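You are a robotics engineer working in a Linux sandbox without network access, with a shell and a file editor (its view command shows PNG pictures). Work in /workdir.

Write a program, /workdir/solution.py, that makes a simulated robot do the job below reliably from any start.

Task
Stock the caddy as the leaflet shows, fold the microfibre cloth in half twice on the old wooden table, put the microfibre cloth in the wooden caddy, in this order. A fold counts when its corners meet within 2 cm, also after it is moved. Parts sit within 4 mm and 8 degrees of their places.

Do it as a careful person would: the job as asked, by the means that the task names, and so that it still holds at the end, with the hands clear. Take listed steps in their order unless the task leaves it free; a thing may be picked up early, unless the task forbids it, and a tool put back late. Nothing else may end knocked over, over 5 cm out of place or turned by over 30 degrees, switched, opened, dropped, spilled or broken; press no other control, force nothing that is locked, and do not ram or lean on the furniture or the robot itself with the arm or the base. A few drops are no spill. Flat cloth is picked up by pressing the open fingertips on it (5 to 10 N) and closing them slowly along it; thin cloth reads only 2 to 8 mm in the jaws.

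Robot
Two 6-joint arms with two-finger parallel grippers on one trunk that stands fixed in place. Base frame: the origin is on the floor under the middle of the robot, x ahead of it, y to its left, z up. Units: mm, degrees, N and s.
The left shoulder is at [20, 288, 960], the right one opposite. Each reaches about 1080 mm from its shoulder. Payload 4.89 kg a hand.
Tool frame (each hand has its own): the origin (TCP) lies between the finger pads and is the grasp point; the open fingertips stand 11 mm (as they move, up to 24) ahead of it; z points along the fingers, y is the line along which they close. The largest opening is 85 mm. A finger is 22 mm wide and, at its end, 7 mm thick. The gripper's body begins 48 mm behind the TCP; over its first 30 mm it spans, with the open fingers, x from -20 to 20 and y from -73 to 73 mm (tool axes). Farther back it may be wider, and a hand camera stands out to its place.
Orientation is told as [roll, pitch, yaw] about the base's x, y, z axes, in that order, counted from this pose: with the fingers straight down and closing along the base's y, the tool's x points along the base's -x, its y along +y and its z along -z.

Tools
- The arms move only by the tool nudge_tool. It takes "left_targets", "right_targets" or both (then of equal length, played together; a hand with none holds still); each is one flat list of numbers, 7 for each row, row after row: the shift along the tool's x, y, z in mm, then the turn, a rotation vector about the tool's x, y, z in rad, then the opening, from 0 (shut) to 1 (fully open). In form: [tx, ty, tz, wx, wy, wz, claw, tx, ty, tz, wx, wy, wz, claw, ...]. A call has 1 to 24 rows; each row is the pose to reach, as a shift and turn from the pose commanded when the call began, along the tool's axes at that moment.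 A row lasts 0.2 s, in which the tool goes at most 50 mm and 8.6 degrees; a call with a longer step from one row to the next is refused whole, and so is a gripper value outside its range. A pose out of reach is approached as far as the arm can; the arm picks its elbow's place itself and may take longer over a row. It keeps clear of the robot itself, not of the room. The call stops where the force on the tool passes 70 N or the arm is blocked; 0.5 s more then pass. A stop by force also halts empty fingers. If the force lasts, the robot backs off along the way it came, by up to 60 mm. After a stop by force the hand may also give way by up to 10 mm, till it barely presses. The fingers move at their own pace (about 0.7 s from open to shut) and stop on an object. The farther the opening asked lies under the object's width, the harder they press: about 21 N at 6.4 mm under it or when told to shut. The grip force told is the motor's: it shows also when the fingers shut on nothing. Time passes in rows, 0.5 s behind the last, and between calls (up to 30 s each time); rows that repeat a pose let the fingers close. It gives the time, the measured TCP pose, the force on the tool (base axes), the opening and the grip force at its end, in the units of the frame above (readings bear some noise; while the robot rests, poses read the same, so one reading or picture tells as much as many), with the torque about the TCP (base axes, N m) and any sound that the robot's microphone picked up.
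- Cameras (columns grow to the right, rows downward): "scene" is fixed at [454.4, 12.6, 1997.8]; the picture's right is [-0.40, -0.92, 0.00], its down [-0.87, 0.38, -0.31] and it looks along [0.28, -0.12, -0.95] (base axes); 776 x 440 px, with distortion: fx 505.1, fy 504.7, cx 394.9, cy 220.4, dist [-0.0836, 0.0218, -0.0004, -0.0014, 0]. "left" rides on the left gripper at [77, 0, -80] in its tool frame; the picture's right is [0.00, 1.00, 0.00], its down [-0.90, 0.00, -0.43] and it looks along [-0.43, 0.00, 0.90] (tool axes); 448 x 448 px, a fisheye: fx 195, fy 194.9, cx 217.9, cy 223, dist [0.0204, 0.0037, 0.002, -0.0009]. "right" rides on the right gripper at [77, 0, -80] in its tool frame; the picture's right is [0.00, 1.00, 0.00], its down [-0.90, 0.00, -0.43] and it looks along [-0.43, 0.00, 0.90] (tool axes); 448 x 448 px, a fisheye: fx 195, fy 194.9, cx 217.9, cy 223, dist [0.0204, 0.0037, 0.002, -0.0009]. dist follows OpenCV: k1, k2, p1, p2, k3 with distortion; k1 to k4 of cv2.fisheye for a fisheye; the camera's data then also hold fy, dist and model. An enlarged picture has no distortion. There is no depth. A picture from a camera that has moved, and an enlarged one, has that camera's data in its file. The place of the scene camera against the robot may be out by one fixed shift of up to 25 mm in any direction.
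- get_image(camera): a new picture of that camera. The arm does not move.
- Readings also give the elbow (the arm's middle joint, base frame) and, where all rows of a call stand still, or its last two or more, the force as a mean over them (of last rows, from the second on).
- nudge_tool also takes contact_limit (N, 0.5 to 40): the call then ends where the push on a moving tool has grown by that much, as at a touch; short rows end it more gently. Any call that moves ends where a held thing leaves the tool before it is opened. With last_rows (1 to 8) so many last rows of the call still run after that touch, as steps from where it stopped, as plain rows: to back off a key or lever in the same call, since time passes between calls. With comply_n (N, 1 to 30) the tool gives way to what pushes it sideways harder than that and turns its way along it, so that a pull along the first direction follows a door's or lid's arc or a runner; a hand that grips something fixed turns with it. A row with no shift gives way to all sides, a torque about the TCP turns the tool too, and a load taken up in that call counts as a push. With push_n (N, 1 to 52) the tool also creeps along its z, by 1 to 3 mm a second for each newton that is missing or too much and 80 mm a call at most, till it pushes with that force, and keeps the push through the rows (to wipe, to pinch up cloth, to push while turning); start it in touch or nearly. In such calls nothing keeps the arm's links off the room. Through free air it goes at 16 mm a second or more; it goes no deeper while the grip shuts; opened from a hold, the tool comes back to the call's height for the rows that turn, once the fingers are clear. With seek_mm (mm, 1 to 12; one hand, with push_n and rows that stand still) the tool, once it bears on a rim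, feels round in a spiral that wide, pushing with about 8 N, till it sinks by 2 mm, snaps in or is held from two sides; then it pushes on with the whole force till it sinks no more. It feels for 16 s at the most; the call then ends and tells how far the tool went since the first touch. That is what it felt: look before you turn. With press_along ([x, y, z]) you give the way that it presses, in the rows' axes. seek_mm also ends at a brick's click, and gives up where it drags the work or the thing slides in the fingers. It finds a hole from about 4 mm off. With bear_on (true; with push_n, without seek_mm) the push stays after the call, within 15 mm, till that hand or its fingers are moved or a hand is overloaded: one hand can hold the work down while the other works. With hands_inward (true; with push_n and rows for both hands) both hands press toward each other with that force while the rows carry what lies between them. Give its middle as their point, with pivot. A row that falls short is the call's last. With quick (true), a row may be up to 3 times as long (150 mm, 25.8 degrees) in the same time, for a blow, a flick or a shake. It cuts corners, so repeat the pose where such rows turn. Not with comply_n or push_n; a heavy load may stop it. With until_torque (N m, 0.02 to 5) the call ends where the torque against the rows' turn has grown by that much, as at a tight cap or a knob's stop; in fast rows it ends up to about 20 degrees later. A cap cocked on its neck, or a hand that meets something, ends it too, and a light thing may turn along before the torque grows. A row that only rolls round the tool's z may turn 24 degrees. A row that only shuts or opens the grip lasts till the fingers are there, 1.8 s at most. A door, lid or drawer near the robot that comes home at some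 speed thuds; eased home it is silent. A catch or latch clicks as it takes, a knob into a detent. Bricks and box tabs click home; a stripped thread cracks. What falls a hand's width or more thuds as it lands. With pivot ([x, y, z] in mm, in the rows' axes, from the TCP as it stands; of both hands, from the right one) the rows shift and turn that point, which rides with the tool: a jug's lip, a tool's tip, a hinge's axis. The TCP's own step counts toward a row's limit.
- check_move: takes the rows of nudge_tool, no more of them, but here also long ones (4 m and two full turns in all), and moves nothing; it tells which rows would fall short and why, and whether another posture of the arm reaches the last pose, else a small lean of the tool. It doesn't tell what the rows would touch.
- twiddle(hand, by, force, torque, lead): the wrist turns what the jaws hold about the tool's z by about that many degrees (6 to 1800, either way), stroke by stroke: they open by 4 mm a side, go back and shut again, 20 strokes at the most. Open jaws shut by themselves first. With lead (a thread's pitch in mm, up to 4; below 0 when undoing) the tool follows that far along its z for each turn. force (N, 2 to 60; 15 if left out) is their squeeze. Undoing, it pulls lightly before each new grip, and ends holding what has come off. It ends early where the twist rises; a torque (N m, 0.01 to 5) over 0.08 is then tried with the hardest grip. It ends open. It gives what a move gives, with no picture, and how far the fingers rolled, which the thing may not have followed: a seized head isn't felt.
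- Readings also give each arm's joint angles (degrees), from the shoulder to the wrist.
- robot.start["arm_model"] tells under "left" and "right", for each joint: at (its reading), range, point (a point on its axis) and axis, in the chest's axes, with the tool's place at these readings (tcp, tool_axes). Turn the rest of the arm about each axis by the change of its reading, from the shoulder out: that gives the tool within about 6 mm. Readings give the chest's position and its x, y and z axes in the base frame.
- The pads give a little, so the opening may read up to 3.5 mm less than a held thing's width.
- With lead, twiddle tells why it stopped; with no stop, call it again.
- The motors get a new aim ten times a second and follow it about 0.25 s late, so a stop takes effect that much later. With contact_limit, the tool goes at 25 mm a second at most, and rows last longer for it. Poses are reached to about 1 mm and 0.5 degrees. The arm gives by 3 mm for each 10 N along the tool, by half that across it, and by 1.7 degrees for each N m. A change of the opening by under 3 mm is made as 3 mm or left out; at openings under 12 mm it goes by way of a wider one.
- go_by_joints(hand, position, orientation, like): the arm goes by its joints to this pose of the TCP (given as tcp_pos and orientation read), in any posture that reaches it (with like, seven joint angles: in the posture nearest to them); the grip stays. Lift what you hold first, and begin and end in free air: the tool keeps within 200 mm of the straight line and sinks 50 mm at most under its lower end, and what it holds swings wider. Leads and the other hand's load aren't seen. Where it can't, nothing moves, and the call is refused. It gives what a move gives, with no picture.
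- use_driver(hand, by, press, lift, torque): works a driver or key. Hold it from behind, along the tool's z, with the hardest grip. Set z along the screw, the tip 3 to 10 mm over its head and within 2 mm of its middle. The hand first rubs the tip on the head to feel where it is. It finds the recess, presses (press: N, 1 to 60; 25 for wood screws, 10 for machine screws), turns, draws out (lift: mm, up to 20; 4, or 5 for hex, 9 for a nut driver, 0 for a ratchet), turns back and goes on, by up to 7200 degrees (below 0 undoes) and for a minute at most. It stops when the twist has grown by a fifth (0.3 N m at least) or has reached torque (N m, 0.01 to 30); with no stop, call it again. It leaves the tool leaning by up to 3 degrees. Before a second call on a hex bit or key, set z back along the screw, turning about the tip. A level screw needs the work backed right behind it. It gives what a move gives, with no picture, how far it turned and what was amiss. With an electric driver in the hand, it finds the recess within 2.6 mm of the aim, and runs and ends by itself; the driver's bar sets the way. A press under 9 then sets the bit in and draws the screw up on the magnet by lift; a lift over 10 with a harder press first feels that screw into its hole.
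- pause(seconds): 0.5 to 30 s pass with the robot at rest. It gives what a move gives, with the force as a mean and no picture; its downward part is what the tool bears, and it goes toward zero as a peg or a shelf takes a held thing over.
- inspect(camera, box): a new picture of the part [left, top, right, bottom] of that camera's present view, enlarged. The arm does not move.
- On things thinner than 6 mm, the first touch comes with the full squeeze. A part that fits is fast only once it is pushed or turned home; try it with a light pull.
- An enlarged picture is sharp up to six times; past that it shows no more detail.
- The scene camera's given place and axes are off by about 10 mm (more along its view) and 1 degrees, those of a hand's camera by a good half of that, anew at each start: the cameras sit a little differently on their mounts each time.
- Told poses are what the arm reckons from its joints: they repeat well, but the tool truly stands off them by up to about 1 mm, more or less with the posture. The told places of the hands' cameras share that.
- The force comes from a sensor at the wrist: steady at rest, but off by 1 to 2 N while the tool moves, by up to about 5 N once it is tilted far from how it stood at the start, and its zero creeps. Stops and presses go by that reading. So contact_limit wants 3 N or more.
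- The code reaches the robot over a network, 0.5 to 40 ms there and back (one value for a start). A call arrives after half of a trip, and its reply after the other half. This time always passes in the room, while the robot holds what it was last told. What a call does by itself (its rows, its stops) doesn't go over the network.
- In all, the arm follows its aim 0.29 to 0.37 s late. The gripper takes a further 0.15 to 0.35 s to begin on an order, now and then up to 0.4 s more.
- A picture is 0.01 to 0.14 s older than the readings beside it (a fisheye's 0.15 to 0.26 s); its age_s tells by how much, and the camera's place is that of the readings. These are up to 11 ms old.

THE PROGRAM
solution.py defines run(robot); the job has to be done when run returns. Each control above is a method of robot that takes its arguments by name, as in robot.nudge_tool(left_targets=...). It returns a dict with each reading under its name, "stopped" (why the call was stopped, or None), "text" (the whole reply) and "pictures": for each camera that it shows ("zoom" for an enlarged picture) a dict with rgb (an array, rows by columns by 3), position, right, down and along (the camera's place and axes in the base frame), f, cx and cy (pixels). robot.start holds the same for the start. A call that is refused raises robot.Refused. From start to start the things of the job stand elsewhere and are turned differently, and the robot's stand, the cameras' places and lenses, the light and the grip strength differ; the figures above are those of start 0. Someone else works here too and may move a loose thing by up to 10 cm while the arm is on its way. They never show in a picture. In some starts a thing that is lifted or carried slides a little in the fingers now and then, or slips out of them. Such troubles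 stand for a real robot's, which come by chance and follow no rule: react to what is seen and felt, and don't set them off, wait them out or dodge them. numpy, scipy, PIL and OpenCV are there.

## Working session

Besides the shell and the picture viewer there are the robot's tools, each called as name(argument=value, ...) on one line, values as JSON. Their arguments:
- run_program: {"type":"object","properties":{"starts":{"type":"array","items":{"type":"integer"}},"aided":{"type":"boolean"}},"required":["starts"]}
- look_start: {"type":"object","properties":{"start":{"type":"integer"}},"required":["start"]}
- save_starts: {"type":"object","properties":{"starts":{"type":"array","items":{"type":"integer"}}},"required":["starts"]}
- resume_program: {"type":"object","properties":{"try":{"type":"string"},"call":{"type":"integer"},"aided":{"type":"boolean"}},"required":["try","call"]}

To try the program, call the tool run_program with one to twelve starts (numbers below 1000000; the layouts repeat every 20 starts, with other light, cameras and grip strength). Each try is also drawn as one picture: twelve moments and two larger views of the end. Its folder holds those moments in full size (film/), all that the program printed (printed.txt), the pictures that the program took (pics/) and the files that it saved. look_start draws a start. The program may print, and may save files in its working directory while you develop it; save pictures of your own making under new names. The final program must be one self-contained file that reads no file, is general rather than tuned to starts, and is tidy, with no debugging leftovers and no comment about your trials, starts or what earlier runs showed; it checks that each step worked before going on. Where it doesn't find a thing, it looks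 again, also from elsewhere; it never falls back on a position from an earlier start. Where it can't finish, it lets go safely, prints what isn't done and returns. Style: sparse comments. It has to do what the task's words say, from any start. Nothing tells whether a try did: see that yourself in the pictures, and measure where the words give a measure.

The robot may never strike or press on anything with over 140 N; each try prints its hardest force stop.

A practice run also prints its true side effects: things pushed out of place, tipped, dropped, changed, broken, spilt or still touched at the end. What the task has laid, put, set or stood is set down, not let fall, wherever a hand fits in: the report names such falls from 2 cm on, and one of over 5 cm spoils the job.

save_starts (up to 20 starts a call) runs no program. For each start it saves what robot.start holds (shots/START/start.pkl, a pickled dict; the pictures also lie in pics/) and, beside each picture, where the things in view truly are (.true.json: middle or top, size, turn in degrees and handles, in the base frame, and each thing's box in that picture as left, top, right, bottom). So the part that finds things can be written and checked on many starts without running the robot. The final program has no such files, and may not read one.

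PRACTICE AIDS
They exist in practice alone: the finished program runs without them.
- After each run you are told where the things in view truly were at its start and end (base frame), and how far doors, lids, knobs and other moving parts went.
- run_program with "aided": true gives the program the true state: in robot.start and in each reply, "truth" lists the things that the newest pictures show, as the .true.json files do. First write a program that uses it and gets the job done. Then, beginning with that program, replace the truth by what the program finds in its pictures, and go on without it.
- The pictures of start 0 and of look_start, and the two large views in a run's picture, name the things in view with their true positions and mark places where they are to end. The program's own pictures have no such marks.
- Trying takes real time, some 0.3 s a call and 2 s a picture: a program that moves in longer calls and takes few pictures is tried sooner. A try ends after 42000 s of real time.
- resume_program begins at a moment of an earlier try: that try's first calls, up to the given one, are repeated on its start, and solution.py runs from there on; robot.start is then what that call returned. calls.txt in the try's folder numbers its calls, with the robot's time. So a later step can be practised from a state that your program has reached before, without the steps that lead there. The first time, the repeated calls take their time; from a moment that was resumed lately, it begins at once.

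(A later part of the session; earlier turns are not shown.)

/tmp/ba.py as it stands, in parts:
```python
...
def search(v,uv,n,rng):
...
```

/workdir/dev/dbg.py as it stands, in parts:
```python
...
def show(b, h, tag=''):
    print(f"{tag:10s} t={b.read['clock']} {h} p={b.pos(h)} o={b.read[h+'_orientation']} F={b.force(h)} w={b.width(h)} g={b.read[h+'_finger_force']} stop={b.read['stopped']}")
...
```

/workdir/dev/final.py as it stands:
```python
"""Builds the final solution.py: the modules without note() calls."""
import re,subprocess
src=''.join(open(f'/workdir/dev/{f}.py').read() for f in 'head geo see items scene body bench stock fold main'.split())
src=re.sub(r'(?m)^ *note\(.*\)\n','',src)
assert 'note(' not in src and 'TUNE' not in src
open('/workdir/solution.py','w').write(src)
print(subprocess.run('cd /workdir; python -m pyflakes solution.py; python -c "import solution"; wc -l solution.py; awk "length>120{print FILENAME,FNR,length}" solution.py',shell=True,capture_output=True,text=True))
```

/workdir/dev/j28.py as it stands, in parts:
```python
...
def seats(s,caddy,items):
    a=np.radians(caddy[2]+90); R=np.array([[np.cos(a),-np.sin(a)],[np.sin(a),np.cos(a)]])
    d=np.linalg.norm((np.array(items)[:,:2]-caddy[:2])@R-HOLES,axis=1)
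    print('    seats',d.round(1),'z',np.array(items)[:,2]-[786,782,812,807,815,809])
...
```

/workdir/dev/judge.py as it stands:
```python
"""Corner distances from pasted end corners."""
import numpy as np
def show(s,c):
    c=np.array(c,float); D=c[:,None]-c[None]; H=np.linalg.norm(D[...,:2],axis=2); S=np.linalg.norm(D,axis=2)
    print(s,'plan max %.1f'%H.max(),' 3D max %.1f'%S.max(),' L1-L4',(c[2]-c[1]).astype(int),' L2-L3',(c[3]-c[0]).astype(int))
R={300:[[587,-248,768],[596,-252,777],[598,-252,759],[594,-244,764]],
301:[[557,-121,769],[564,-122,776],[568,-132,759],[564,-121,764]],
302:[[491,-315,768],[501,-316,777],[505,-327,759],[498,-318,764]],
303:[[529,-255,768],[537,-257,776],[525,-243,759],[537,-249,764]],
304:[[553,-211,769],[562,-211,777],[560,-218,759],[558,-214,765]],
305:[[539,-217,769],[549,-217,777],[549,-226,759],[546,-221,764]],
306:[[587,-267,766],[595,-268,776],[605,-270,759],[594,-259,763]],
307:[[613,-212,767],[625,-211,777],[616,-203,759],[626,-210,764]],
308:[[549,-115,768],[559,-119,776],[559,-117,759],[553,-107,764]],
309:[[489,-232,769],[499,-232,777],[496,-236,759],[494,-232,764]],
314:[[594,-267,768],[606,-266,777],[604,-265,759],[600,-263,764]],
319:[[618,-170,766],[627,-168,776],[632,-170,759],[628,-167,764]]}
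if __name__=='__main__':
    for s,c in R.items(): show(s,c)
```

```bash
cd /workdir && python dev/final.py && python dev/lint.py; awk 'length>120' solution.py; wc -l solution.py; grep -n "note(\|truth\|pickle\|open(" solution.py; cp solution.py bak/solution_074.py; diff bak/solution_071.py solution.py
```

```text
CompletedProcess(args='cd /workdir; python -m pyflakes solution.py; python -c "import solution"; wc -l solution.py; awk "length>120{print FILENAME,FNR,length}" solution.py', returncode=0, stdout='1647 solution.py\n', stderr='
python3.13: No module named pyflakes\n')
unused def run
1647 solution.py
521a522,524
>     def pointed(self, axis):
>         return Thing(self.kind, self.middle - axis * self.length / 2, axis)
> 
576c579
<                 colours += [colour] * 8
---
>                 colours += [colour if b - a >= 2 else 'any'] * 8
651a655,660
> def swing(views, thing, things):
>     """Settles a guess of a lying item at the best heading near its own."""
>     return max((settle(views, thing.pointed(turn(yaw) @ thing.axis), SIDEWAYS / 2, things)
>                 for yaw in range(-9, 10, 3)), key=lambda r: r[0])
> 
> 
663a673,677
>     if all(thing.stands for _, thing, _ in ranked):
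>         ranked = ranked[:3]
>     else:
>         ranked = sorted((swing(views, thing.pointed(end * thing.axis), things)
>                          for _, thing, _ in ranked[:6] for end in (1, -1)), key=lambda r: -r[0])[:6]
665c679
<     for rough, thing, view in ranked[:3]:
---
>     for rough, thing, view in ranked:
955c969
<         return {None: self.caddy.top, **{t.kind: t.middle for t in self.things()}}
---
>         return {None: self.caddy.top, **{t.kind: t.foot for t in self.things()}}
985,986c999,1000
<     def locate(self, views, kind, near, span, least, stood=True):
<         """Looks for an item within span of a point, in any posture, and notes where it is."""
---
>     def locate(self, views, kind, near, span, least, stood=True, may_lie=True):
>         """Looks for an item within span of a point, and notes where it is."""
998c1012
<         if rating < (least if stood else 0.65):
---
>         if may_lie and rating < (least if stood else 0.65):
1001c1015
<             if better > max(rating + 0.05, 0.3):
---
>             if better > max(rating + 0.05, 0.3 * stood):
1006c1020
<         if thing.stands and apart(thing.foot, seat.foot) < 7:
---
>         if thing.stands and np.linalg.norm(thing.foot - seat.foot) < 7:
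1040c1054
<                     self.locate([view], kind, thing.middle, 130, 0.42)
---
>                     self.locate([view], kind, thing.middle, 130, 0.42, may_lie=not thing.stands)
1250c1264
<         if abs(body.width('right') - kind.hold[1] + 2) > 6:
---
>         if abs(body.width('right') - kind.hold[1] + 1) > 3.5:
```

```bash
cd /workdir && python - <<'F'
import glob,re,collections,numpy as np
H={'screw jar':56,'grease tub':48,'cleaner can':38,'oil bottle':30,'torch':31,'brush':22}; W=collections.defaultdict(list)
for f in sorted(glob.glob('runs/0[4-7]*/notes.txt')):
    k=None
    for l in open(f):
        m=re.search(r'locate (.*?) 1 15 ',l)
        if m: k=m[1]
        m=re.search(r' grip ([\d.]+) ([\d.]+)',l)
        if m and k: W[k].append(float(m[1])-H[k]+1)
for k,v in W.items(): v=np.sort(v); print(k,len(v),v[:5].round(1),v[-4:].round(1))
F
```

```text
screw jar 65 [-1.1 -1.  -1.  -1.  -1. ] [0.2 0.3 0.3 0.6]
grease tub 67 [-0.8 -0.6 -0.6 -0.6 -0.6] [0.3 0.3 0.4 0.5]
cleaner can 100 [0.1 0.1 0.1 0.1 0.1] [1.1 1.2 1.2 1.2]
oil bottle 80 [0.1 0.2 0.2 0.2 0.4] [1.1 1.1 1.4 1.4]
torch 71 [0.  0.2 0.3 0.4 0.4] [1.  1.  1.  1.3]
brush 78 [0.4 0.4 0.5 0.5 0.5] [1.1 1.1 1.1 1.1]
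```

run_program(starts=[672,673,674,675,676,677,678,679,680,681,682,683])

```text
start 672: the program ran to its end; ended at 435 s after 211 calls; force stops 0; side effects: none; picture: runs/074_start672/film.png
truly, at the start (base frame, mm): wooden caddy middle [648.0, -145.0, 765.0], turned -90.0 degrees; orange screw jar middle [537.0, -318.0, 780.0], turned -95.0 degrees; green grease tub middle [591.0, -390.0, 776.0], turned 84.0 degrees; blue cleaner can middle [769.0, -321.0, 806.0], turned -95.0 degrees; yellow oil bottle middle [852.0, -385.0, 801.0], turned 54.0 degrees; small black torch middle [915.0, -261.0, 809.0], turned 33.0 degrees; red round brush middle [648.0, -358.0, 803.0], turned -96.0 degrees; microfibre cloth middle [662.0, 219.0, 753.0], its own corners [[458.0, 340.0, 754.0], [541.0, 27.0, 753.0], [854.0, 102.0, 754.0], [772.0, 415.0, 753.0]], 100% lying open; old wooden table top [840.0, 200.0, 750.0], turned -90.0 degrees; wooden caddy top [593.0, -145.0, 756.0], turned -90.0 degrees
truly, at the end (base frame, mm): wooden caddy middle [648.0, -145.0, 765.0], turned -90.0 degrees; orange screw jar middle [767.0, -202.0, 786.0], turned -95.0 degrees; green grease tub middle [770.0, -87.0, 782.0], turned 84.0 degrees; blue cleaner can middle [724.0, -145.0, 812.0], turned -102.0 degrees; yellow oil bottle middle [716.0, -221.0, 807.0], turned 26.0 degrees; small black torch middle [785.0, -144.0, 815.0], turned 25.0 degrees; red round brush middle [716.0, -69.0, 809.0], turned -163.0 degrees; microfibre cloth middle [594.0, -137.0, 768.0], its own corners [[510.0, -212.0, 769.0], [523.0, -218.0, 777.0], [516.0, -217.0, 759.0], [513.0, -214.0, 764.0]], 27% lying open; old wooden table top [840.0, 200.0, 750.0], turned -90.0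 degrees; wooden caddy top [593.0, -145.0, 756.0], turned -90.0 degrees; vice jaw middle [440.0, 680.0, 820.0], slid to 0.0 (shut 0.0, open 80.0); vice screw bar middle [365.0, 680.0, 796.0], turned to 0.0 degrees (shut 0.0, open 200.0); leaflet middle [995.0, 37.0, 883.0], turned -85.0 degrees; tumbler middle [750.0, 550.0, 796.0], turned -90.0 degrees
truly, parts that move: vice jaw slides from 0 (shut) to 80 (open) mm: 0 at the start, 0 to 0 on the way, 0 at the end; vice screw bar turns from 0 (shut) to 200 (open) degrees: 0 at the start, 0 to 0 on the way, 0 at the end
Done: the caddy is stocked, and the cloth lies in it, folded twice.

start 673: the program ran to its end; ended at 475 s after 215 calls; force stops 0; side effects: none; picture: runs/074_start673/film.png
truly, at the start (base frame, mm): wooden caddy middle [654.0, -130.0, 765.0], turned -90.0 degrees; orange screw jar middle [509.0, -343.0, 780.0], turned 2.0 degrees; green grease tub middle [760.0, -347.0, 776.0], turned 58.0 degrees; blue cleaner can middle [664.0, -295.0, 806.0], turned 161.0 degrees; yellow oil bottle middle [577.0, -340.0, 801.0], turned -41.0 degrees; small black torch middle [907.0, -299.0, 809.0], turned -162.0 degrees; red round brush middle [679.0, -384.0, 803.0], turned -102.0 degrees; microfibre cloth middle [670.0, 184.0, 753.0], its own corners [[496.0, 345.0, 754.0], [510.0, 22.0, 753.0], [833.0, 29.0, 754.0], [820.0, 352.0, 753.0]], 100% lying open; old wooden table top [840.0, 200.0, 750.0], turned -90.0 degrees; wooden caddy top [600.0, -130.0, 756.0], turned -90.0 degrees
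truly, at the end (base frame, mm): wooden caddy middle [654.0, -129.0, 765.0], turned -90.0 degrees; orange screw jar middle [774.0, -186.0, 786.0], turned 1.0 degrees; green grease tub middle [775.0, -70.0, 782.0], turned 52.0 degrees; blue cleaner can middle [729.0, -129.0, 812.0], turned -176.0 degrees; yellow oil bottle middle [722.0, -205.0, 807.0], turned -87.0 degrees; small black torch middle [791.0, -128.0, 815.0], turned -153.0 degrees; red round brush middle [721.0, -53.0, 809.0], turned 179.0 degrees; microfibre cloth middle [598.0, -122.0, 768.0], its own corners [[514.0, -197.0, 769.0], [526.0, -202.0, 777.0], [520.0, -201.0, 759.0], [517.0, -198.0, 764.0]], 27% lying open; old wooden table top [840.0, 200.0, 750.0], turned -90.0 degrees; wooden caddy top [599.0, -130.0, 756.0], turned -90.0 degrees; vice jaw middle [440.0, 680.0, 820.0], slid to 0.0 (shut 0.0, open 80.0); vice screw bar middle [365.0, 680.0, 796.0], turned to 0.0 degrees (shut 0.0, open 200.0); tumbler middle [750.0, 550.0, 796.0], turned -90.0 degrees
truly, parts that move: vice jaw slides from 0 (shut) to 80 (open) mm: 0 at the start, 0 to 0 on the way, 0 at the end; vice screw bar turns from 0 (shut) to 200 (open) degrees: 0 at the start, 0 to 0 on the way, 0 at the end
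Done: the caddy is stocked, and the cloth lies in it, folded twice.

start 674: the program ran to its end; ended at 425 s after 205 calls; force stops 0; side effects: none; picture: runs/074_start674/film.png
truly, at the start (base frame, mm): wooden caddy middle [731.0, -183.0, 765.0], turned -88.0 degrees; orange screw jar middle [677.0, -357.0, 780.0], turned 96.0 degrees; green grease tub middle [588.0, -339.0, 776.0], turned -100.0 degrees; blue cleaner can middle [584.0, -440.0, 806.0], turned -61.0 degrees; yellow oil bottle middle [835.0, -401.0, 801.0], turned -178.0 degrees; small black torch middle [1026.0, -310.0, 809.0], turned 103.0 degrees; red round brush middle [744.0, -370.0, 803.0], turned -79.0 degrees; microfibre cloth middle [796.0, 116.0, 753.0], its own corners [[600.0, 249.0, 754.0], [663.0, -68.0, 753.0], [981.0, -12.0, 754.0], [918.0, 305.0, 753.0]], 100% lying open; old wooden table top [940.0, 150.0, 750.0], turned -90.0 degrees; wooden caddy top [677.0, -185.0, 756.0], turned -88.0 degrees
truly, at the end (base frame, mm): wooden caddy middle [731.0, -182.0, 765.0], turned -88.0 degrees; orange screw jar middle [853.0, -234.0, 786.0], turned 96.0 degrees; green grease tub middle [849.0, -119.0, 782.0], turned -100.0 degrees; blue cleaner can middle [806.0, -179.0, 812.0], turned -68.0 degrees; yellow oil bottle middle [802.0, -255.0, 807.0], turned -177.0 degrees; small black torch middle [869.0, -177.0, 815.0], turned 52.0 degrees; red round brush middle [797.0, -104.0, 809.0], turned -94.0 degrees; microfibre cloth middle [674.0, -179.0, 768.0], its own corners [[590.0, -259.0, 767.0], [601.0, -265.0, 776.0], [605.0, -264.0, 759.0], [595.0, -252.0, 763.0]], 27% lying open; old wooden table top [940.0, 150.0, 750.0], turned -90.0 degrees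; wooden caddy top [676.0, -185.0, 756.0], turned -88.0 degrees; vice jaw middle [540.0, 630.0, 820.0], slid to 0.0 (shut 0.0, open 80.0); vice screw bar middle [465.0, 630.0, 796.0], turned to 0.0 degrees (shut 0.0, open 200.0)
truly, parts that move: vice jaw slides from 0 (shut) to 80 (open) mm: 0 at the start, 0 to 0 on the way, 0 at the end; vice screw bar turns from 0 (shut) to 200 (open) degrees: 0 at the start, 0 to 0 on the way, 0 at the end
Done: the caddy is stocked, and the cloth lies in it, folded twice.

start 675: the program ran to its end; ended at 462 s after 211 calls; force stops 0; side effects: none; picture: runs/074_start675/film.png
truly, at the start (base frame, mm): wooden caddy middle [641.0, -94.0, 765.0], turned -90.0 degrees; orange screw jar middle [717.0, -315.0, 780.0], turned -166.0 degrees; green grease tub middle [551.0, -256.0, 776.0], turned -145.0 degrees; blue cleaner can middle [724.0, -241.0, 806.0], turned -87.0 degrees; yellow oil bottle middle [836.0, -147.0, 801.0], turned -111.0 degrees; small black torch middle [908.0, -272.0, 809.0], turned 143.0 degrees; red round brush middle [641.0, -284.0, 803.0], turned -82.0 degrees; microfibre cloth middle [658.0, 258.0, 753.0], its own corners [[447.0, 364.0, 754.0], [550.0, 58.0, 753.0], [858.0, 155.0, 754.0], [755.0, 462.0, 753.0]], 100% lying open; old wooden table top [840.0, 250.0, 750.0], turned -90.0 degrees; wooden caddy top [587.0, -94.0, 756.0], turned -90.0 degrees; tumbler middle [750.0, 600.0, 796.0], turned -90.0 degrees
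truly, at the end (base frame, mm): wooden caddy middle [641.0, -94.0, 765.0], turned -90.0 degrees; orange screw jar middle [763.0, -152.0, 786.0], turned -143.0 degrees; green grease tub middle [762.0, -34.0, 782.0], turned -145.0 degrees; blue cleaner can middle [717.0, -93.0, 812.0], turned -87.0 degrees; yellow oil bottle middle [710.0, -169.0, 807.0], turned 137.0 degrees; small black torch middle [779.0, -92.0, 815.0], turned 143.0 degrees; red round brush middle [709.0, -17.0, 809.0], turned -172.0 degrees; microfibre cloth middle [587.0, -89.0, 768.0], its own corners [[505.0, -169.0, 768.0], [515.0, -171.0, 777.0], [514.0, -172.0, 759.0], [512.0, -168.0, 764.0]], 27% lying open; old wooden table top [840.0, 250.0, 750.0], turned -90.0 degrees; wooden caddy top [587.0, -94.0, 756.0], turned -90.0 degrees; vice jaw middle [440.0, 730.0, 820.0], slid to 0.0 (shut 0.0, open 80.0); vice screw bar middle [365.0, 730.0, 796.0], turned to 0.0 degrees (shut 0.0, open 200.0)
truly, parts that move: vice jaw slides from 0 (shut) to 80 (open) mm: 0 at the start, 0 to 0 on the way, 0 at the end; vice screw bar turns from 0 (shut) to 200 (open) degrees: 0 at the start, 0 to 0 on the way, 0 at the end
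Done: the caddy is stocked, and the cloth lies in it, folded twice.

start 676: the program ran to its end; ended at 512 s after 234 calls; force stops 0; side effects: none; picture: runs/074_start676/film.png
truly, at the start (base frame, mm): wooden caddy middle [661.0, -150.0, 765.0], turned -94.0 degrees; orange screw jar middle [580.0, -357.0, 780.0], turned 7.0 degrees; green grease tub middle [903.0, -285.0, 776.0], turned -139.0 degrees; blue cleaner can middle [691.0, -309.0, 806.0], turned -76.0 degrees; yellow oil bottle middle [719.0, -370.0, 801.0], turned 156.0 degrees; small black torch middle [779.0, -333.0, 809.0], turned 11.0 degrees; red round brush middle [584.0, -294.0, 803.0], turned -80.0 degrees; microfibre cloth middle [663.0, 172.0, 753.0], its own corners [[496.0, 340.0, 754.0], [497.0, 16.0, 753.0], [820.0, 11.0, 754.0], [819.0, 334.0, 753.0]], 100% lying open; old wooden table top [840.0, 200.0, 750.0], turned -90.0 degrees; wooden caddy top [607.0, -146.0, 756.0], turned -94.0 degrees
truly, at the end (base frame, mm): wooden caddy middle [661.0, -150.0, 765.0], turned -94.0 degrees; orange screw jar middle [776.0, -216.0, 786.0], turned -23.0 degrees; green grease tub middle [787.0, -101.0, 782.0], turned -139.0 degrees; blue cleaner can middle [736.0, -155.0, 812.0], turned -76.0 degrees; yellow oil bottle middle [724.0, -231.0, 807.0], turned -164.0 degrees; small black torch middle [798.0, -159.0, 815.0], turned 11.0 degrees; red round brush middle [734.0, -79.0, 809.0], turned -148.0 degrees; microfibre cloth middle [613.0, -144.0, 768.0], its own corners [[523.0, -219.0, 767.0], [535.0, -219.0, 777.0], [536.0, -216.0, 759.0], [531.0, -218.0, 764.0]], 26% lying open; old wooden table top [840.0, 200.0, 750.0], turned -90.0 degrees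; wooden caddy top [607.0, -146.0, 756.0], turned -94.0 degrees; vice jaw middle [440.0, 680.0, 820.0], slid to 0.0 (shut 0.0, open 80.0); vice screw bar middle [365.0, 680.0, 796.0], turned to 0.0 degrees (shut 0.0, open 200.0); tumbler middle [750.0, 550.0, 796.0], turned -90.0 degrees
truly, parts that move: vice jaw slides from 0 (shut) to 80 (open) mm: 0 at the start, 0 to 0 on the way, 0 at the end; vice screw bar turns from 0 (shut) to 200 (open) degrees: 0 at the start, 0 to 0 on the way, 0 at the end
Done: the caddy is stocked, and the cloth lies in it, folded twice.

start 677: the program ran to its end; ended at 437 s after 209 calls; force stops 0; side effects: none; picture: runs/074_start677/film.png
truly, at the start (base frame, mm): wooden caddy middle [696.0, -102.0, 765.0], turned -90.0 degrees; orange screw jar middle [554.0, -321.0, 780.0], turned 178.0 degrees; green grease tub middle [634.0, -286.0, 776.0], turned -100.0 degrees; blue cleaner can middle [1018.0, -168.0, 806.0], turned 13.0 degrees; yellow oil bottle middle [787.0, -295.0, 801.0], turned 60.0 degrees; small black torch middle [860.0, -284.0, 809.0], turned -162.0 degrees; red round brush middle [735.0, -269.0, 803.0], turned -85.0 degrees; microfibre cloth middle [752.0, 223.0, 753.0], its own corners [[584.0, 390.0, 754.0], [587.0, 66.0, 753.0], [910.0, 63.0, 753.0], [907.0, 386.0, 753.0]], 100% lying open; old wooden table top [890.0, 250.0, 750.0], turned -90.0 degrees; wooden caddy top [641.0, -102.0, 756.0], turned -90.0 degrees
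truly, at the end (base frame, mm): wooden caddy middle [695.0, -102.0, 765.0], turned -90.0 degrees; orange screw jar middle [814.0, -161.0, 786.0], turned 178.0 degrees; green grease tub middle [817.0, -46.0, 782.0], turned -100.0 degrees; blue cleaner can middle [771.0, -103.0, 812.0], turned 36.0 degrees; yellow oil bottle middle [763.0, -179.0, 807.0], turned 91.0 degrees; small black torch middle [833.0, -102.0, 815.0], turned -162.0 degrees; red round brush middle [764.0, -27.0, 809.0], turned -168.0 degrees; microfibre cloth middle [638.0, -100.0, 768.0], its own corners [[553.0, -181.0, 767.0], [564.0, -182.0, 777.0], [566.0, -180.0, 759.0], [558.0, -175.0, 763.0]], 27% lying open; old wooden table top [890.0, 250.0, 750.0], turned -90.0 degrees; wooden caddy top [641.0, -102.0, 756.0], turned -90.0 degrees; vice jaw middle [490.0, 730.0, 820.0], slid to 0.0 (shut 0.0, open 80.0); vice screw bar middle [415.0, 730.0, 796.0], turned to 0.0 degrees (shut 0.0, open 200.0); leaflet middle [1023.0, 98.0, 883.0], turned -93.0 degrees
truly, parts that move: vice jaw slides from 0 (shut) to 80 (open) mm: 0 at the start, 0 to 0 on the way, 0 at the end; vice screw bar turns from 0 (shut) to 200 (open) degrees: 0 at the start, 0 to 0 on the way, 0 at the end
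Done: the caddy is stocked, and the cloth lies in it, folded twice.

start 678: the program ran to its end; ended at 869 s after 271 calls; force stops 0; side effects: cd torch on the floor; picture: runs/074_start678/film.png
truly, at the start (base frame, mm): wooden caddy middle [766.0, -142.0, 765.0], turned -88.0 degrees; orange screw jar middle [538.0, -321.0, 780.0], turned -173.0 degrees; green grease tub middle [761.0, -297.0, 776.0], turned 175.0 degrees; blue cleaner can middle [684.0, -302.0, 806.0], turned -44.0 degrees; yellow oil bottle middle [833.0, -322.0, 801.0], turned 116.0 degrees; small black torch middle [552.0, -220.0, 809.0], turned 62.0 degrees; red round brush middle [649.0, -360.0, 803.0], turned -91.0 degrees; microfibre cloth middle [731.0, 149.0, 753.0], its own corners [[551.0, 303.0, 754.0], [577.0, -19.0, 753.0], [900.0, 0.0, 754.0], [874.0, 323.0, 753.0]], 100% lying open; old wooden table top [890.0, 200.0, 750.0], turned -90.0 degrees; wooden caddy top [711.0, -144.0, 756.0], turned -88.0 degrees
truly, at the end (base frame, mm): wooden caddy middle [765.0, -141.0, 765.0], turned -88.0 degrees; orange screw jar middle [886.0, -195.0, 786.0], turned -173.0 degrees; green grease tub middle [885.0, -79.0, 782.0], turned 122.0 degrees; blue cleaner can middle [840.0, -138.0, 812.0], turned -44.0 degrees; yellow oil bottle middle [836.0, -214.0, 807.0], turned -117.0 degrees; small black torch middle [445.0, -152.0, 15.0], turned 122.0 degrees; red round brush middle [649.0, -360.0, 803.0], turned -91.0 degrees; microfibre cloth middle [731.0, 149.0, 753.0], its own corners [[551.0, 303.0, 754.0], [577.0, -19.0, 753.0], [900.0, 0.0, 754.0], [874.0, 323.0, 753.0]], 100% lying open; old wooden table top [890.0, 200.0, 750.0], turned -90.0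 degrees; wooden caddy top [710.0, -143.0, 756.0], turned -88.0 degrees; vice jaw middle [490.0, 680.0, 820.0], slid to 0.0 (shut 0.0, open 80.0); vice screw bar middle [415.0, 680.0, 796.0], turned to 0.0 degrees (shut 0.0, open 200.0)
truly, parts that move: vice jaw slides from 0 (shut) to 80 (open) mm: 0 at the start, 0 to 0 on the way, 0 at the end; vice screw bar turns from 0 (shut) to 200 (open) degrees: 0 at the start, 0 to 0 on the way, 0 at the end
Stopped at putting the torch in its hole: it is not where it was. Not done: putting the torch in its hole, putting the brush in its hole, checking the stocked caddy, the first fold, the second fold, putting the cloth in the caddy

start 679: the program ran to its end; ended at 464 s after 216 calls; force stops 0; side effects: none; picture: runs/074_start679/film.png
truly, at the start (base frame, mm): wooden caddy middle [762.0, -96.0, 765.0], turned -91.0 degrees; orange screw jar middle [629.0, -278.0, 780.0], turned -50.0 degrees; green grease tub middle [830.0, -306.0, 776.0], turned -79.0 degrees; blue cleaner can middle [987.0, -277.0, 806.0], turned 95.0 degrees; yellow oil bottle middle [896.0, -319.0, 801.0], turned -89.0 degrees; small black torch middle [913.0, -247.0, 809.0], turned -14.0 degrees; red round brush middle [756.0, -322.0, 803.0], turned -90.0 degrees; microfibre cloth middle [772.0, 272.0, 753.0], its own corners [[642.0, 469.0, 754.0], [579.0, 152.0, 753.0], [895.0, 83.0, 754.0], [958.0, 400.0, 753.0]], 100% lying open; old wooden table top [940.0, 250.0, 750.0], turned -90.0 degrees; wooden caddy top [707.0, -95.0, 756.0], turned -91.0 degrees
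truly, at the end (base frame, mm): wooden caddy middle [762.0, -96.0, 765.0], turned -91.0 degrees; orange screw jar middle [881.0, -158.0, 786.0], turned -65.0 degrees; green grease tub middle [884.0, -42.0, 782.0], turned -79.0 degrees; blue cleaner can middle [838.0, -99.0, 812.0], turned 95.0 degrees; yellow oil bottle middle [828.0, -175.0, 807.0], turned -172.0 degrees; small black torch middle [900.0, -98.0, 815.0], turned -22.0 degrees; red round brush middle [832.0, -23.0, 809.0], turned -165.0 degrees; microfibre cloth middle [704.0, -91.0, 768.0], its own corners [[614.0, -165.0, 767.0], [624.0, -167.0, 777.0], [627.0, -167.0, 759.0], [619.0, -160.0, 763.0]], 27% lying open; old wooden table top [940.0, 250.0, 750.0], turned -90.0 degrees; wooden caddy top [707.0, -95.0, 756.0], turned -91.0 degrees; vice jaw middle [540.0, 730.0, 820.0], slid to 0.0 (shut 0.0, open 80.0); vice screw bar middle [465.0, 730.0, 796.0], turned to 0.0 degrees (shut 0.0, open 200.0); leaflet middle [1104.0, 36.0, 883.0], turned -76.0 degrees
truly, parts that move: vice jaw slides from 0 (shut) to 80 (open) mm: 0 at the start, 0 to 0 on the way, 0 at the end; vice screw bar turns from 0 (shut) to 200 (open) degrees: 0 at the start, 0 to 0 on the way, 0 at the end
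Done: the caddy is stocked, and the cloth lies in it, folded twice.

start 680: the program ran to its end; ended at 444 s after 209 calls; force stops 0; side effects: none; picture: runs/074_start680/film.png
truly, at the start (base frame, mm): wooden caddy middle [730.0, -178.0, 765.0], turned -90.0 degrees; orange screw jar middle [574.0, -337.0, 780.0], turned 13.0 degrees; green grease tub middle [591.0, -418.0, 776.0], turned -176.0 degrees; blue cleaner can middle [662.0, -322.0, 806.0], turned -71.0 degrees; yellow oil bottle middle [955.0, -360.0, 801.0], turned -166.0 degrees; small black torch middle [817.0, -436.0, 809.0], turned 41.0 degrees; red round brush middle [727.0, -393.0, 803.0], turned -77.0 degrees; microfibre cloth middle [700.0, 125.0, 753.0], its own corners [[553.0, 310.0, 754.0], [519.0, -11.0, 753.0], [839.0, -53.0, 754.0], [874.0, 269.0, 753.0]], 100% lying open; old wooden table top [890.0, 150.0, 750.0], turned -90.0 degrees; wooden caddy top [676.0, -177.0, 756.0], turned -90.0 degrees
truly, at the end (base frame, mm): wooden caddy middle [730.0, -178.0, 765.0], turned -90.0 degrees; orange screw jar middle [849.0, -237.0, 786.0], turned 13.0 degrees; green grease tub middle [852.0, -120.0, 782.0], turned -176.0 degrees; blue cleaner can middle [806.0, -178.0, 812.0], turned -71.0 degrees; yellow oil bottle middle [799.0, -255.0, 807.0], turned -105.0 degrees; small black torch middle [867.0, -178.0, 815.0], turned 41.0 degrees; red round brush middle [800.0, -102.0, 809.0], turned -151.0 degrees; microfibre cloth middle [676.0, -173.0, 768.0], its own corners [[588.0, -252.0, 765.0], [601.0, -253.0, 776.0], [605.0, -253.0, 759.0], [598.0, -250.0, 763.0]], 27% lying open; old wooden table top [890.0, 150.0, 750.0], turned -90.0 degrees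; wooden caddy top [676.0, -177.0, 756.0], turned -90.0 degrees; vice jaw middle [490.0, 630.0, 820.0], slid to 0.0 (shut 0.0, open 80.0); vice screw bar middle [415.0, 630.0, 796.0], turned to 0.0 degrees (shut 0.0, open 200.0)
truly, parts that move: vice jaw slides from 0 (shut) to 80 (open) mm: 0 at the start, 0 to 0 on the way, 0 at the end; vice screw bar turns from 0 (shut) to 200 (open) degrees: 0 at the start, 0 to 0 on the way, 0 at the end
Done: the caddy is stocked, and the cloth lies in it, folded twice.

start 681: the program ran to its end; ended at 451 s after 217 calls; force stops 0; side effects: none; picture: runs/074_start681/film.png
truly, at the start (base frame, mm): wooden caddy middle [698.0, -45.0, 765.0], turned -90.0 degrees; orange screw jar middle [534.0, -260.0, 780.0], turned -48.0 degrees; green grease tub middle [734.0, -195.0, 776.0], turned 138.0 degrees; blue cleaner can middle [920.0, -193.0, 806.0], turned 117.0 degrees; yellow oil bottle middle [842.0, -247.0, 801.0], turned -49.0 degrees; small black torch middle [916.0, -115.0, 809.0], turned 91.0 degrees; red round brush middle [605.0, -225.0, 803.0], turned -70.0 degrees; microfibre cloth middle [760.0, 253.0, 753.0], its own corners [[575.0, 400.0, 754.0], [613.0, 79.0, 753.0], [934.0, 111.0, 754.0], [896.0, 432.0, 753.0]], 100% lying open; old wooden table top [890.0, 300.0, 750.0], turned -90.0 degrees; wooden caddy top [643.0, -45.0, 756.0], turned -90.0 degrees
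truly, at the end (base frame, mm): wooden caddy middle [698.0, -47.0, 765.0], turned -90.0 degrees; orange screw jar middle [817.0, -106.0, 786.0], turned -49.0 degrees; green grease tub middle [821.0, 10.0, 782.0], turned 138.0 degrees; blue cleaner can middle [774.0, -48.0, 812.0], turned 132.0 degrees; yellow oil bottle middle [766.0, -124.0, 807.0], turned -86.0 degrees; small black torch middle [835.0, -47.0, 815.0], turned 85.0 degrees; red round brush middle [767.0, 28.0, 809.0], turned -146.0 degrees; microfibre cloth middle [648.0, -39.0, 768.0], its own corners [[561.0, -120.0, 768.0], [575.0, -112.0, 777.0], [570.0, -113.0, 759.0], [567.0, -123.0, 763.0]], 26% lying open; old wooden table top [890.0, 300.0, 750.0], turned -90.0 degrees; wooden caddy top [643.0, -47.0, 756.0], turned -90.0 degrees; vice jaw middle [490.0, 780.0, 820.0], slid to 0.0 (shut 0.0, open 80.0); vice screw bar middle [415.0, 780.0, 796.0], turned to 0.0 degrees (shut 0.0, open 200.0)
truly, parts that move: vice jaw slides from 0 (shut) to 80 (open) mm: 0 at the start, 0 to 0 on the way, 0 at the end; vice screw bar turns from 0 (shut) to 200 (open) degrees: 0 at the start, 0 to 0 on the way, 0 at the end
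Done: the caddy is stocked, and the cloth lies in it, folded twice.

start 682: the program ran to its end; ended at 456 s after 211 calls; force stops 0; side effects: none; picture: runs/074_start682/film.png
truly, at the start (base frame, mm): wooden caddy middle [631.0, -246.0, 765.0], turned -91.0 degrees; orange screw jar middle [488.0, -463.0, 780.0], turned 3.0 degrees; green grease tub middle [612.0, -403.0, 776.0], turned -89.0 degrees; blue cleaner can middle [855.0, -442.0, 806.0], turned 109.0 degrees; yellow oil bottle middle [487.0, -387.0, 801.0], turned 18.0 degrees; small black torch middle [702.0, -410.0, 809.0], turned 39.0 degrees; red round brush middle [553.0, -384.0, 803.0], turned -89.0 degrees; microfibre cloth middle [661.0, 97.0, 753.0], its own corners [[479.0, 249.0, 754.0], [510.0, -73.0, 753.0], [832.0, -49.0, 754.0], [801.0, 273.0, 753.0]], 100% lying open; old wooden table top [840.0, 100.0, 750.0], turned -90.0 degrees; wooden caddy top [576.0, -245.0, 756.0], turned -91.0 degrees
truly, at the end (base frame, mm): wooden caddy middle [631.0, -246.0, 765.0], turned -91.0 degrees; orange screw jar middle [750.0, -307.0, 786.0], turned -3.0 degrees; green grease tub middle [755.0, -190.0, 782.0], turned -89.0 degrees; blue cleaner can middle [707.0, -247.0, 812.0], turned 109.0 degrees; yellow oil bottle middle [699.0, -324.0, 807.0], turned -87.0 degrees; small black torch middle [768.0, -247.0, 815.0], turned 40.0 degrees; red round brush middle [701.0, -171.0, 809.0], turned -179.0 degrees; microfibre cloth middle [578.0, -238.0, 768.0], its own corners [[492.0, -316.0, 768.0], [502.0, -317.0, 778.0], [503.0, -318.0, 759.0], [499.0, -312.0, 764.0]], 27% lying open; old wooden table top [840.0, 100.0, 750.0], turned -90.0 degrees; wooden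 caddy top [576.0, -245.0, 756.0], turned -91.0 degrees; vice jaw middle [440.0, 580.0, 820.0], slid to 0.0 (shut 0.0, open 80.0); vice screw bar middle [365.0, 580.0, 796.0], turned to 0.0 degrees (shut 0.0, open 200.0); leaflet middle [1005.0, -156.0, 883.0], turned -101.0 degrees
truly, parts that move: vice jaw slides from 0 (shut) to 80 (open) mm: 0 at the start, 0 to 0 on the way, 0 at the end; vice screw bar turns from 0 (shut) to 200 (open) degrees: 0 at the start, 0 to 0 on the way, 0 at the end
Done: the caddy is stocked, and the cloth lies in it, folded twice.

start 683: the program ran to its end; ended at 467 s after 227 calls; force stops 0; side effects: none; picture: runs/074_start683/film.png
truly, at the start (base frame, mm): wooden caddy middle [668.0, -184.0, 765.0], turned -92.0 degrees; orange screw jar middle [842.0, -378.0, 780.0], turned -126.0 degrees; green grease tub middle [531.0, -407.0, 776.0], turned -71.0 degrees; blue cleaner can middle [654.0, -363.0, 806.0], turned -85.0 degrees; yellow oil bottle middle [725.0, -339.0, 801.0], turned 103.0 degrees; small black torch middle [462.0, -405.0, 809.0], turned -10.0 degrees; red round brush middle [686.0, -415.0, 803.0], turned -128.0 degrees; microfibre cloth middle [697.0, 112.0, 753.0], its own corners [[503.0, 248.0, 754.0], [561.0, -70.0, 753.0], [879.0, -19.0, 754.0], [822.0, 299.0, 753.0]], 100% lying open; old wooden table top [840.0, 150.0, 750.0], turned -90.0 degrees; wooden caddy top [614.0, -181.0, 756.0], turned -92.0 degrees
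truly, at the end (base frame, mm): wooden caddy middle [668.0, -184.0, 765.0], turned -92.0 degrees; orange screw jar middle [784.0, -247.0, 786.0], turned -126.0 degrees; green grease tub middle [793.0, -132.0, 782.0], turned -71.0 degrees; blue cleaner can middle [744.0, -187.0, 812.0], turned -85.0 degrees; yellow oil bottle middle [734.0, -264.0, 807.0], turned 20.0 degrees; small black torch middle [805.0, -190.0, 815.0], turned -10.0 degrees; red round brush middle [741.0, -111.0, 809.0], turned 149.0 degrees; microfibre cloth middle [615.0, -175.0, 768.0], its own corners [[527.0, -251.0, 769.0], [539.0, -254.0, 777.0], [536.0, -249.0, 759.0], [534.0, -248.0, 764.0]], 27% lying open; old wooden table top [840.0, 150.0, 750.0], turned -90.0 degrees; wooden caddy top [614.0, -181.0, 756.0], turned -92.0 degrees; vice jaw middle [440.0, 630.0, 820.0], slid to 0.0 (shut 0.0, open 80.0); vice screw bar middle [365.0, 630.0, 796.0], turned to 0.0 degrees (shut 0.0, open 200.0); leaflet middle [1000.0, 0.0, 883.0], turned -100.0 degrees; tumbler middle [750.0, 500.0, 796.0], turned -90.0 degrees
truly, parts that move: vice jaw slides from 0 (shut) to 80 (open) mm: 0 at the start, 0 to 0 on the way, 0 at the end; vice screw bar turns from 0 (shut) to 200 (open) degrees: 0 at the start, 0 to 0 on the way, 0 at the end
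Done: the caddy is stocked, and the cloth lies in it, folded twice.
```

```bash
cd /workdir && cat > dev/j74.py <<'F'
import numpy as np
exec(open('/workdir/dev/j28.py').read().split("\nR={")[0])
R={672:([648,-145,-90],[[767,-202,786],[770,-87,782],[724,-145,812],[716,-221,807],[785,-144,815],[716,-69,809]],[[510,-212,769],[523,-218,777],[516,-217,759],[513,-214,764]]),
673:([654,-129,-90],[[774,-186,786],[775,-70,782],[729,-129,812],[722,-205,807],[791,-128,815],[721,-53,809]],[[514,-197,769],[526,-202,777],[520,-201,759],[517,-198,764]]),
674:([731,-182,-88],[[853,-234,786],[849,-119,782],[806,-179,812],[802,-255,807],[869,-177,815],[797,-104,809]],[[590,-259,767],[601,-265,776],[605,-264,759],[595,-252,763]]),
675:([641,-94,-90],[[763,-152,786],[762,-34,782],[717,-93,812],[710,-169,807],[779,-92,815],[709,-17,809]],[[505,-169,768],[515,-171,777],[514,-172,759],[512,-168,764]]),
676:([661,-150,-94],[[776,-216,786],[787,-101,782],[736,-155,812],[724,-231,807],[798,-159,815],[734,-79,809]],[[523,-219,767],[535,-219,777],[536,-216,759],[531,-218,764]]),
677:([695,-102,-90],[[814,-161,786],[817,-46,782],[771,-103,812],[763,-179,807],[833,-102,815],[764,-27,809]],[[553,-181,767],[564,-182,777],[566,-180,759],[558,-175,763]]),
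679:([762,-96,-91],[[881,-158,786],[884,-42,782],[838,-99,812],[828,-175,807],[900,-98,815],[832,-23,809]],[[614,-165,767],[624,-167,777],[627,-167,759],[619,-160,763]]),
680:([730,-178,-90],[[849,-237,786],[852,-120,782],[806,-178,812],[799,-255,807],[867,-178,815],[800,-102,809]],[[588,-252,765],[601,-253,776],[605,-253,759],[598,-250,763]]),
681:([698,-47,-90],[[817,-106,786],[821,10,782],[774,-48,812],[766,-124,807],[835,-47,815],[767,28,809]],[[561,-120,768],[575,-112,777],[570,-113,759],[567,-123,763]]),
682:([631,-246,-91],[[750,-307,786],[755,-190,782],[707,-247,812],[699,-324,807],[768,-247,815],[701,-171,809]],[[492,-316,768],[502,-317,778],[503,-318,759],[499,-312,764]]),
683:([668,-184,-92],[[784,-247,786],[793,-132,782],[744,-187,812],[734,-264,807],[805,-190,815],[741,-111,809]],[[527,-251,769],[539,-254,777],[536,-249,759],[534,-248,764]])}
for s,(c,i,k) in R.items(): show(s,k); seats(s,np.array(c,float),i)
F
python dev/j74.py; ls runs/074_start678/pics | grep png | tr '\n' ' '; sed -n 105,150p runs/074_start678/calls.txt | tr '\n' ';'; cat dev/sh.py
```

```text
672 plan max 14.3  3D max 19.3  L1-L4 [ -7   1 -18]  L2-L3 [ 3 -2 -5]
    seats [1.4 0.  0.  1.  1.  1. ] z [0 0 0 0 0 0]
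673 plan max 13.0  3D max 19.0  L1-L4 [ -6   1 -18]  L2-L3 [ 3 -1 -5]
    seats [1.  1.4 1.  1.  1.  2. ] z [0 0 0 0 0 0]
674 plan max 15.8  3D max 19.3  L1-L4 [  4   1 -17]  L2-L3 [ 5  7 -4]
    seats [1.8 2.1 1.  0.8 0.8 0.5] z [0 0 0 0 0 0]
675 plan max 10.2  3D max 18.1  L1-L4 [ -1  -1 -18]  L2-L3 [ 7  1 -4]
    seats [2.  2.2 1.  1.  1.  1.4] z [0 0 0 0 0 0]
676 plan max 13.3  3D max 18.3  L1-L4 [  1   3 -18]  L2-L3 [ 8  1 -3]
    seats [0.7 0.4 0.9 0.6 0.8 1.1] z [0 0 0 0 0 0]
677 plan max 13.0  3D max 18.2  L1-L4 [  2   2 -18]  L2-L3 [ 5  6 -4]
    seats [1.4 2.  1.  1.4 1.  1. ] z [0 0 0 0 0 0]
679 plan max 13.2  3D max 18.2  L1-L4 [  3   0 -18]  L2-L3 [ 5  5 -4]
    seats [1.9 2.1 1.7 2.5 0.6 1.8] z [0 0 0 0 0 0]
680 plan max 17.0  3D max 18.1  L1-L4 [  4   0 -17]  L2-L3 [10  2 -2]
    seats [1.4 0.  0.  1.  1.4 1. ] z [0 0 0 0 0 0]
681 plan max 16.1  3D max 19.5  L1-L4 [ -5  -1 -18]  L2-L3 [ 6 -3 -5]
    seats [1.4 1.4 1.  1.4 1.4 1. ] z [0 0 0 0 0 0]
682 plan max 11.2  3D max 19.1  L1-L4 [  1  -1 -19]  L2-L3 [ 7  4 -4]
    seats [0.9 1.  0.3 0.9 1.1 0.4] z [0 0 0 0 0 0]
683 plan max 12.4  3D max 18.9  L1-L4 [ -3   5 -18]  L2-L3 [ 7  3 -5]
    seats [2.1 2.  0.4 1.7 2.4 1.5] z [0 0 0 0 0 0]
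000_left.png 000_right.png 000_scene.png 004_right.png 006_right.png 009_right.png 011_right.png 015_right.png 018_right.png 022_right.png 025_right.png 030_zoom.png 033_right.png 034_zoom.png 037_right.png 038_zoom.png 041_right.png 042_zoom.png 045_right.png 046_zoom.png 055_right.png 057_right.png 062_zoom.png 065_right.png 066_zoom.png 069_right.png 070_zoom.png 072_right.png 073_zoom.png 081_right.png 083_right.png 088_zoom.png 090_right.png 092_zoom.png 094_right.png 095_zoom.png 103_right.png 105_right.png 109_zoom.png 113_right.png 114_zoom.png 116_right.png 117_zoom.png 126_right.png 128_right.png 132_zoom.png 138_right.png 140_right.png 143_right.png 146_right.png 150_right.png 154_right.png 157_right.png 159_right.png 162_right.png 166_right.png 168_right.png 171_right.png 173_right.png 177_right.png 181_right.png 183_right.png 186_right.png 188_right.png 192_right.png 196_right.png 198_right.png 201_right.png 203_right.png 205_right.png 210_right.png 212_right.png 214_right.png 217_right.png 219_right.png 222_right.png 224_right.png 230_right.png 233_right.png 236_right.png 240_right.png 244_right.png 249_right.png 251_right.png 256_right.png 260_right.png 262_right.png 264_right.png 267_right.png 270_right.png 274_right.png 276_right.png 279_right.png 281_right.png 285_right.png 290_right.png 292_right.png 294_right.png 296_right.png 300_right.png 304_right.png 306_right.png 308_right.png 310_right.png 314_right.png 105 221.5 s nudge_tool;106 223.3 s nudge_tool;107 223.4 s inspect;108 225.9 s nudge_tool;109 227.8 s nudge_tool;110 228.9 s nudge_tool;111 231.3 s nudge_tool;112 231.4 s get_image;113 234.3 s nudge_tool;114 234.3 s get_image;115 248.0 s nudge_tool;116 248.0 s get_image;117 265.6 s nudge_tool;118 265.6 s get_image;119 287.4 s nudge_tool;120 292.5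 s nudge_tool;121 292.5 s get_image;122 296.4 s nudge_tool;123 297.3 s nudge_tool;124 301.5 s nudge_tool;125 301.6 s get_image;126 305.3 s nudge_tool;127 305.4 s get_image;128 314.6 s nudge_tool;129 314.7 s get_image;130 327.4 s nudge_tool;131 327.4 s get_image;132 331.9 s nudge_tool;133 332.8 s nudge_tool;134 337.0 s nudge_tool;135 337.1 s get_image;136 340.6 s nudge_tool;137 340.7 s get_image;138 350.0 s nudge_tool;139 350.1 s get_image;140 360.8 s nudge_tool;141 360.9 s get_image;142 373.9 s nudge_tool;143 376.6 s nudge_tool;144 376.6 s get_image;145 380.8 s nudge_tool;146 381.7 s nudge_tool;147 386.1 s nudge_tool;148 386.2 s get_image;149 389.3 s nudge_tool;150 389.3 s get_image;"""python dev/sh.py RUN cols width n1 n2 ... -> pics/m.png"""
import cv2,numpy as np,glob,sys
run,cols,w=sys.argv[1],int(sys.argv[2]),int(sys.argv[3]); ims=[]
for n in sys.argv[4:]:
    for f in glob.glob(f'/workdir/runs/{run}/pics/{int(n):03d}_*.png')[:1]:
        im=cv2.resize(cv2.imread(f),(w,w),interpolation=cv2.INTER_AREA); cv2.putText(im,f.split('/')[-1][:-4],(4,18),0,.6,(0,255,255),2); ims.append(im)
while len(ims)%cols: ims.append(ims[0]*0)
cv2.imwrite('/workdir/pics/m.png',np.vstack([np.hstack(ims[i:i+cols]) for i in range(0,len(ims),cols)]))
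```

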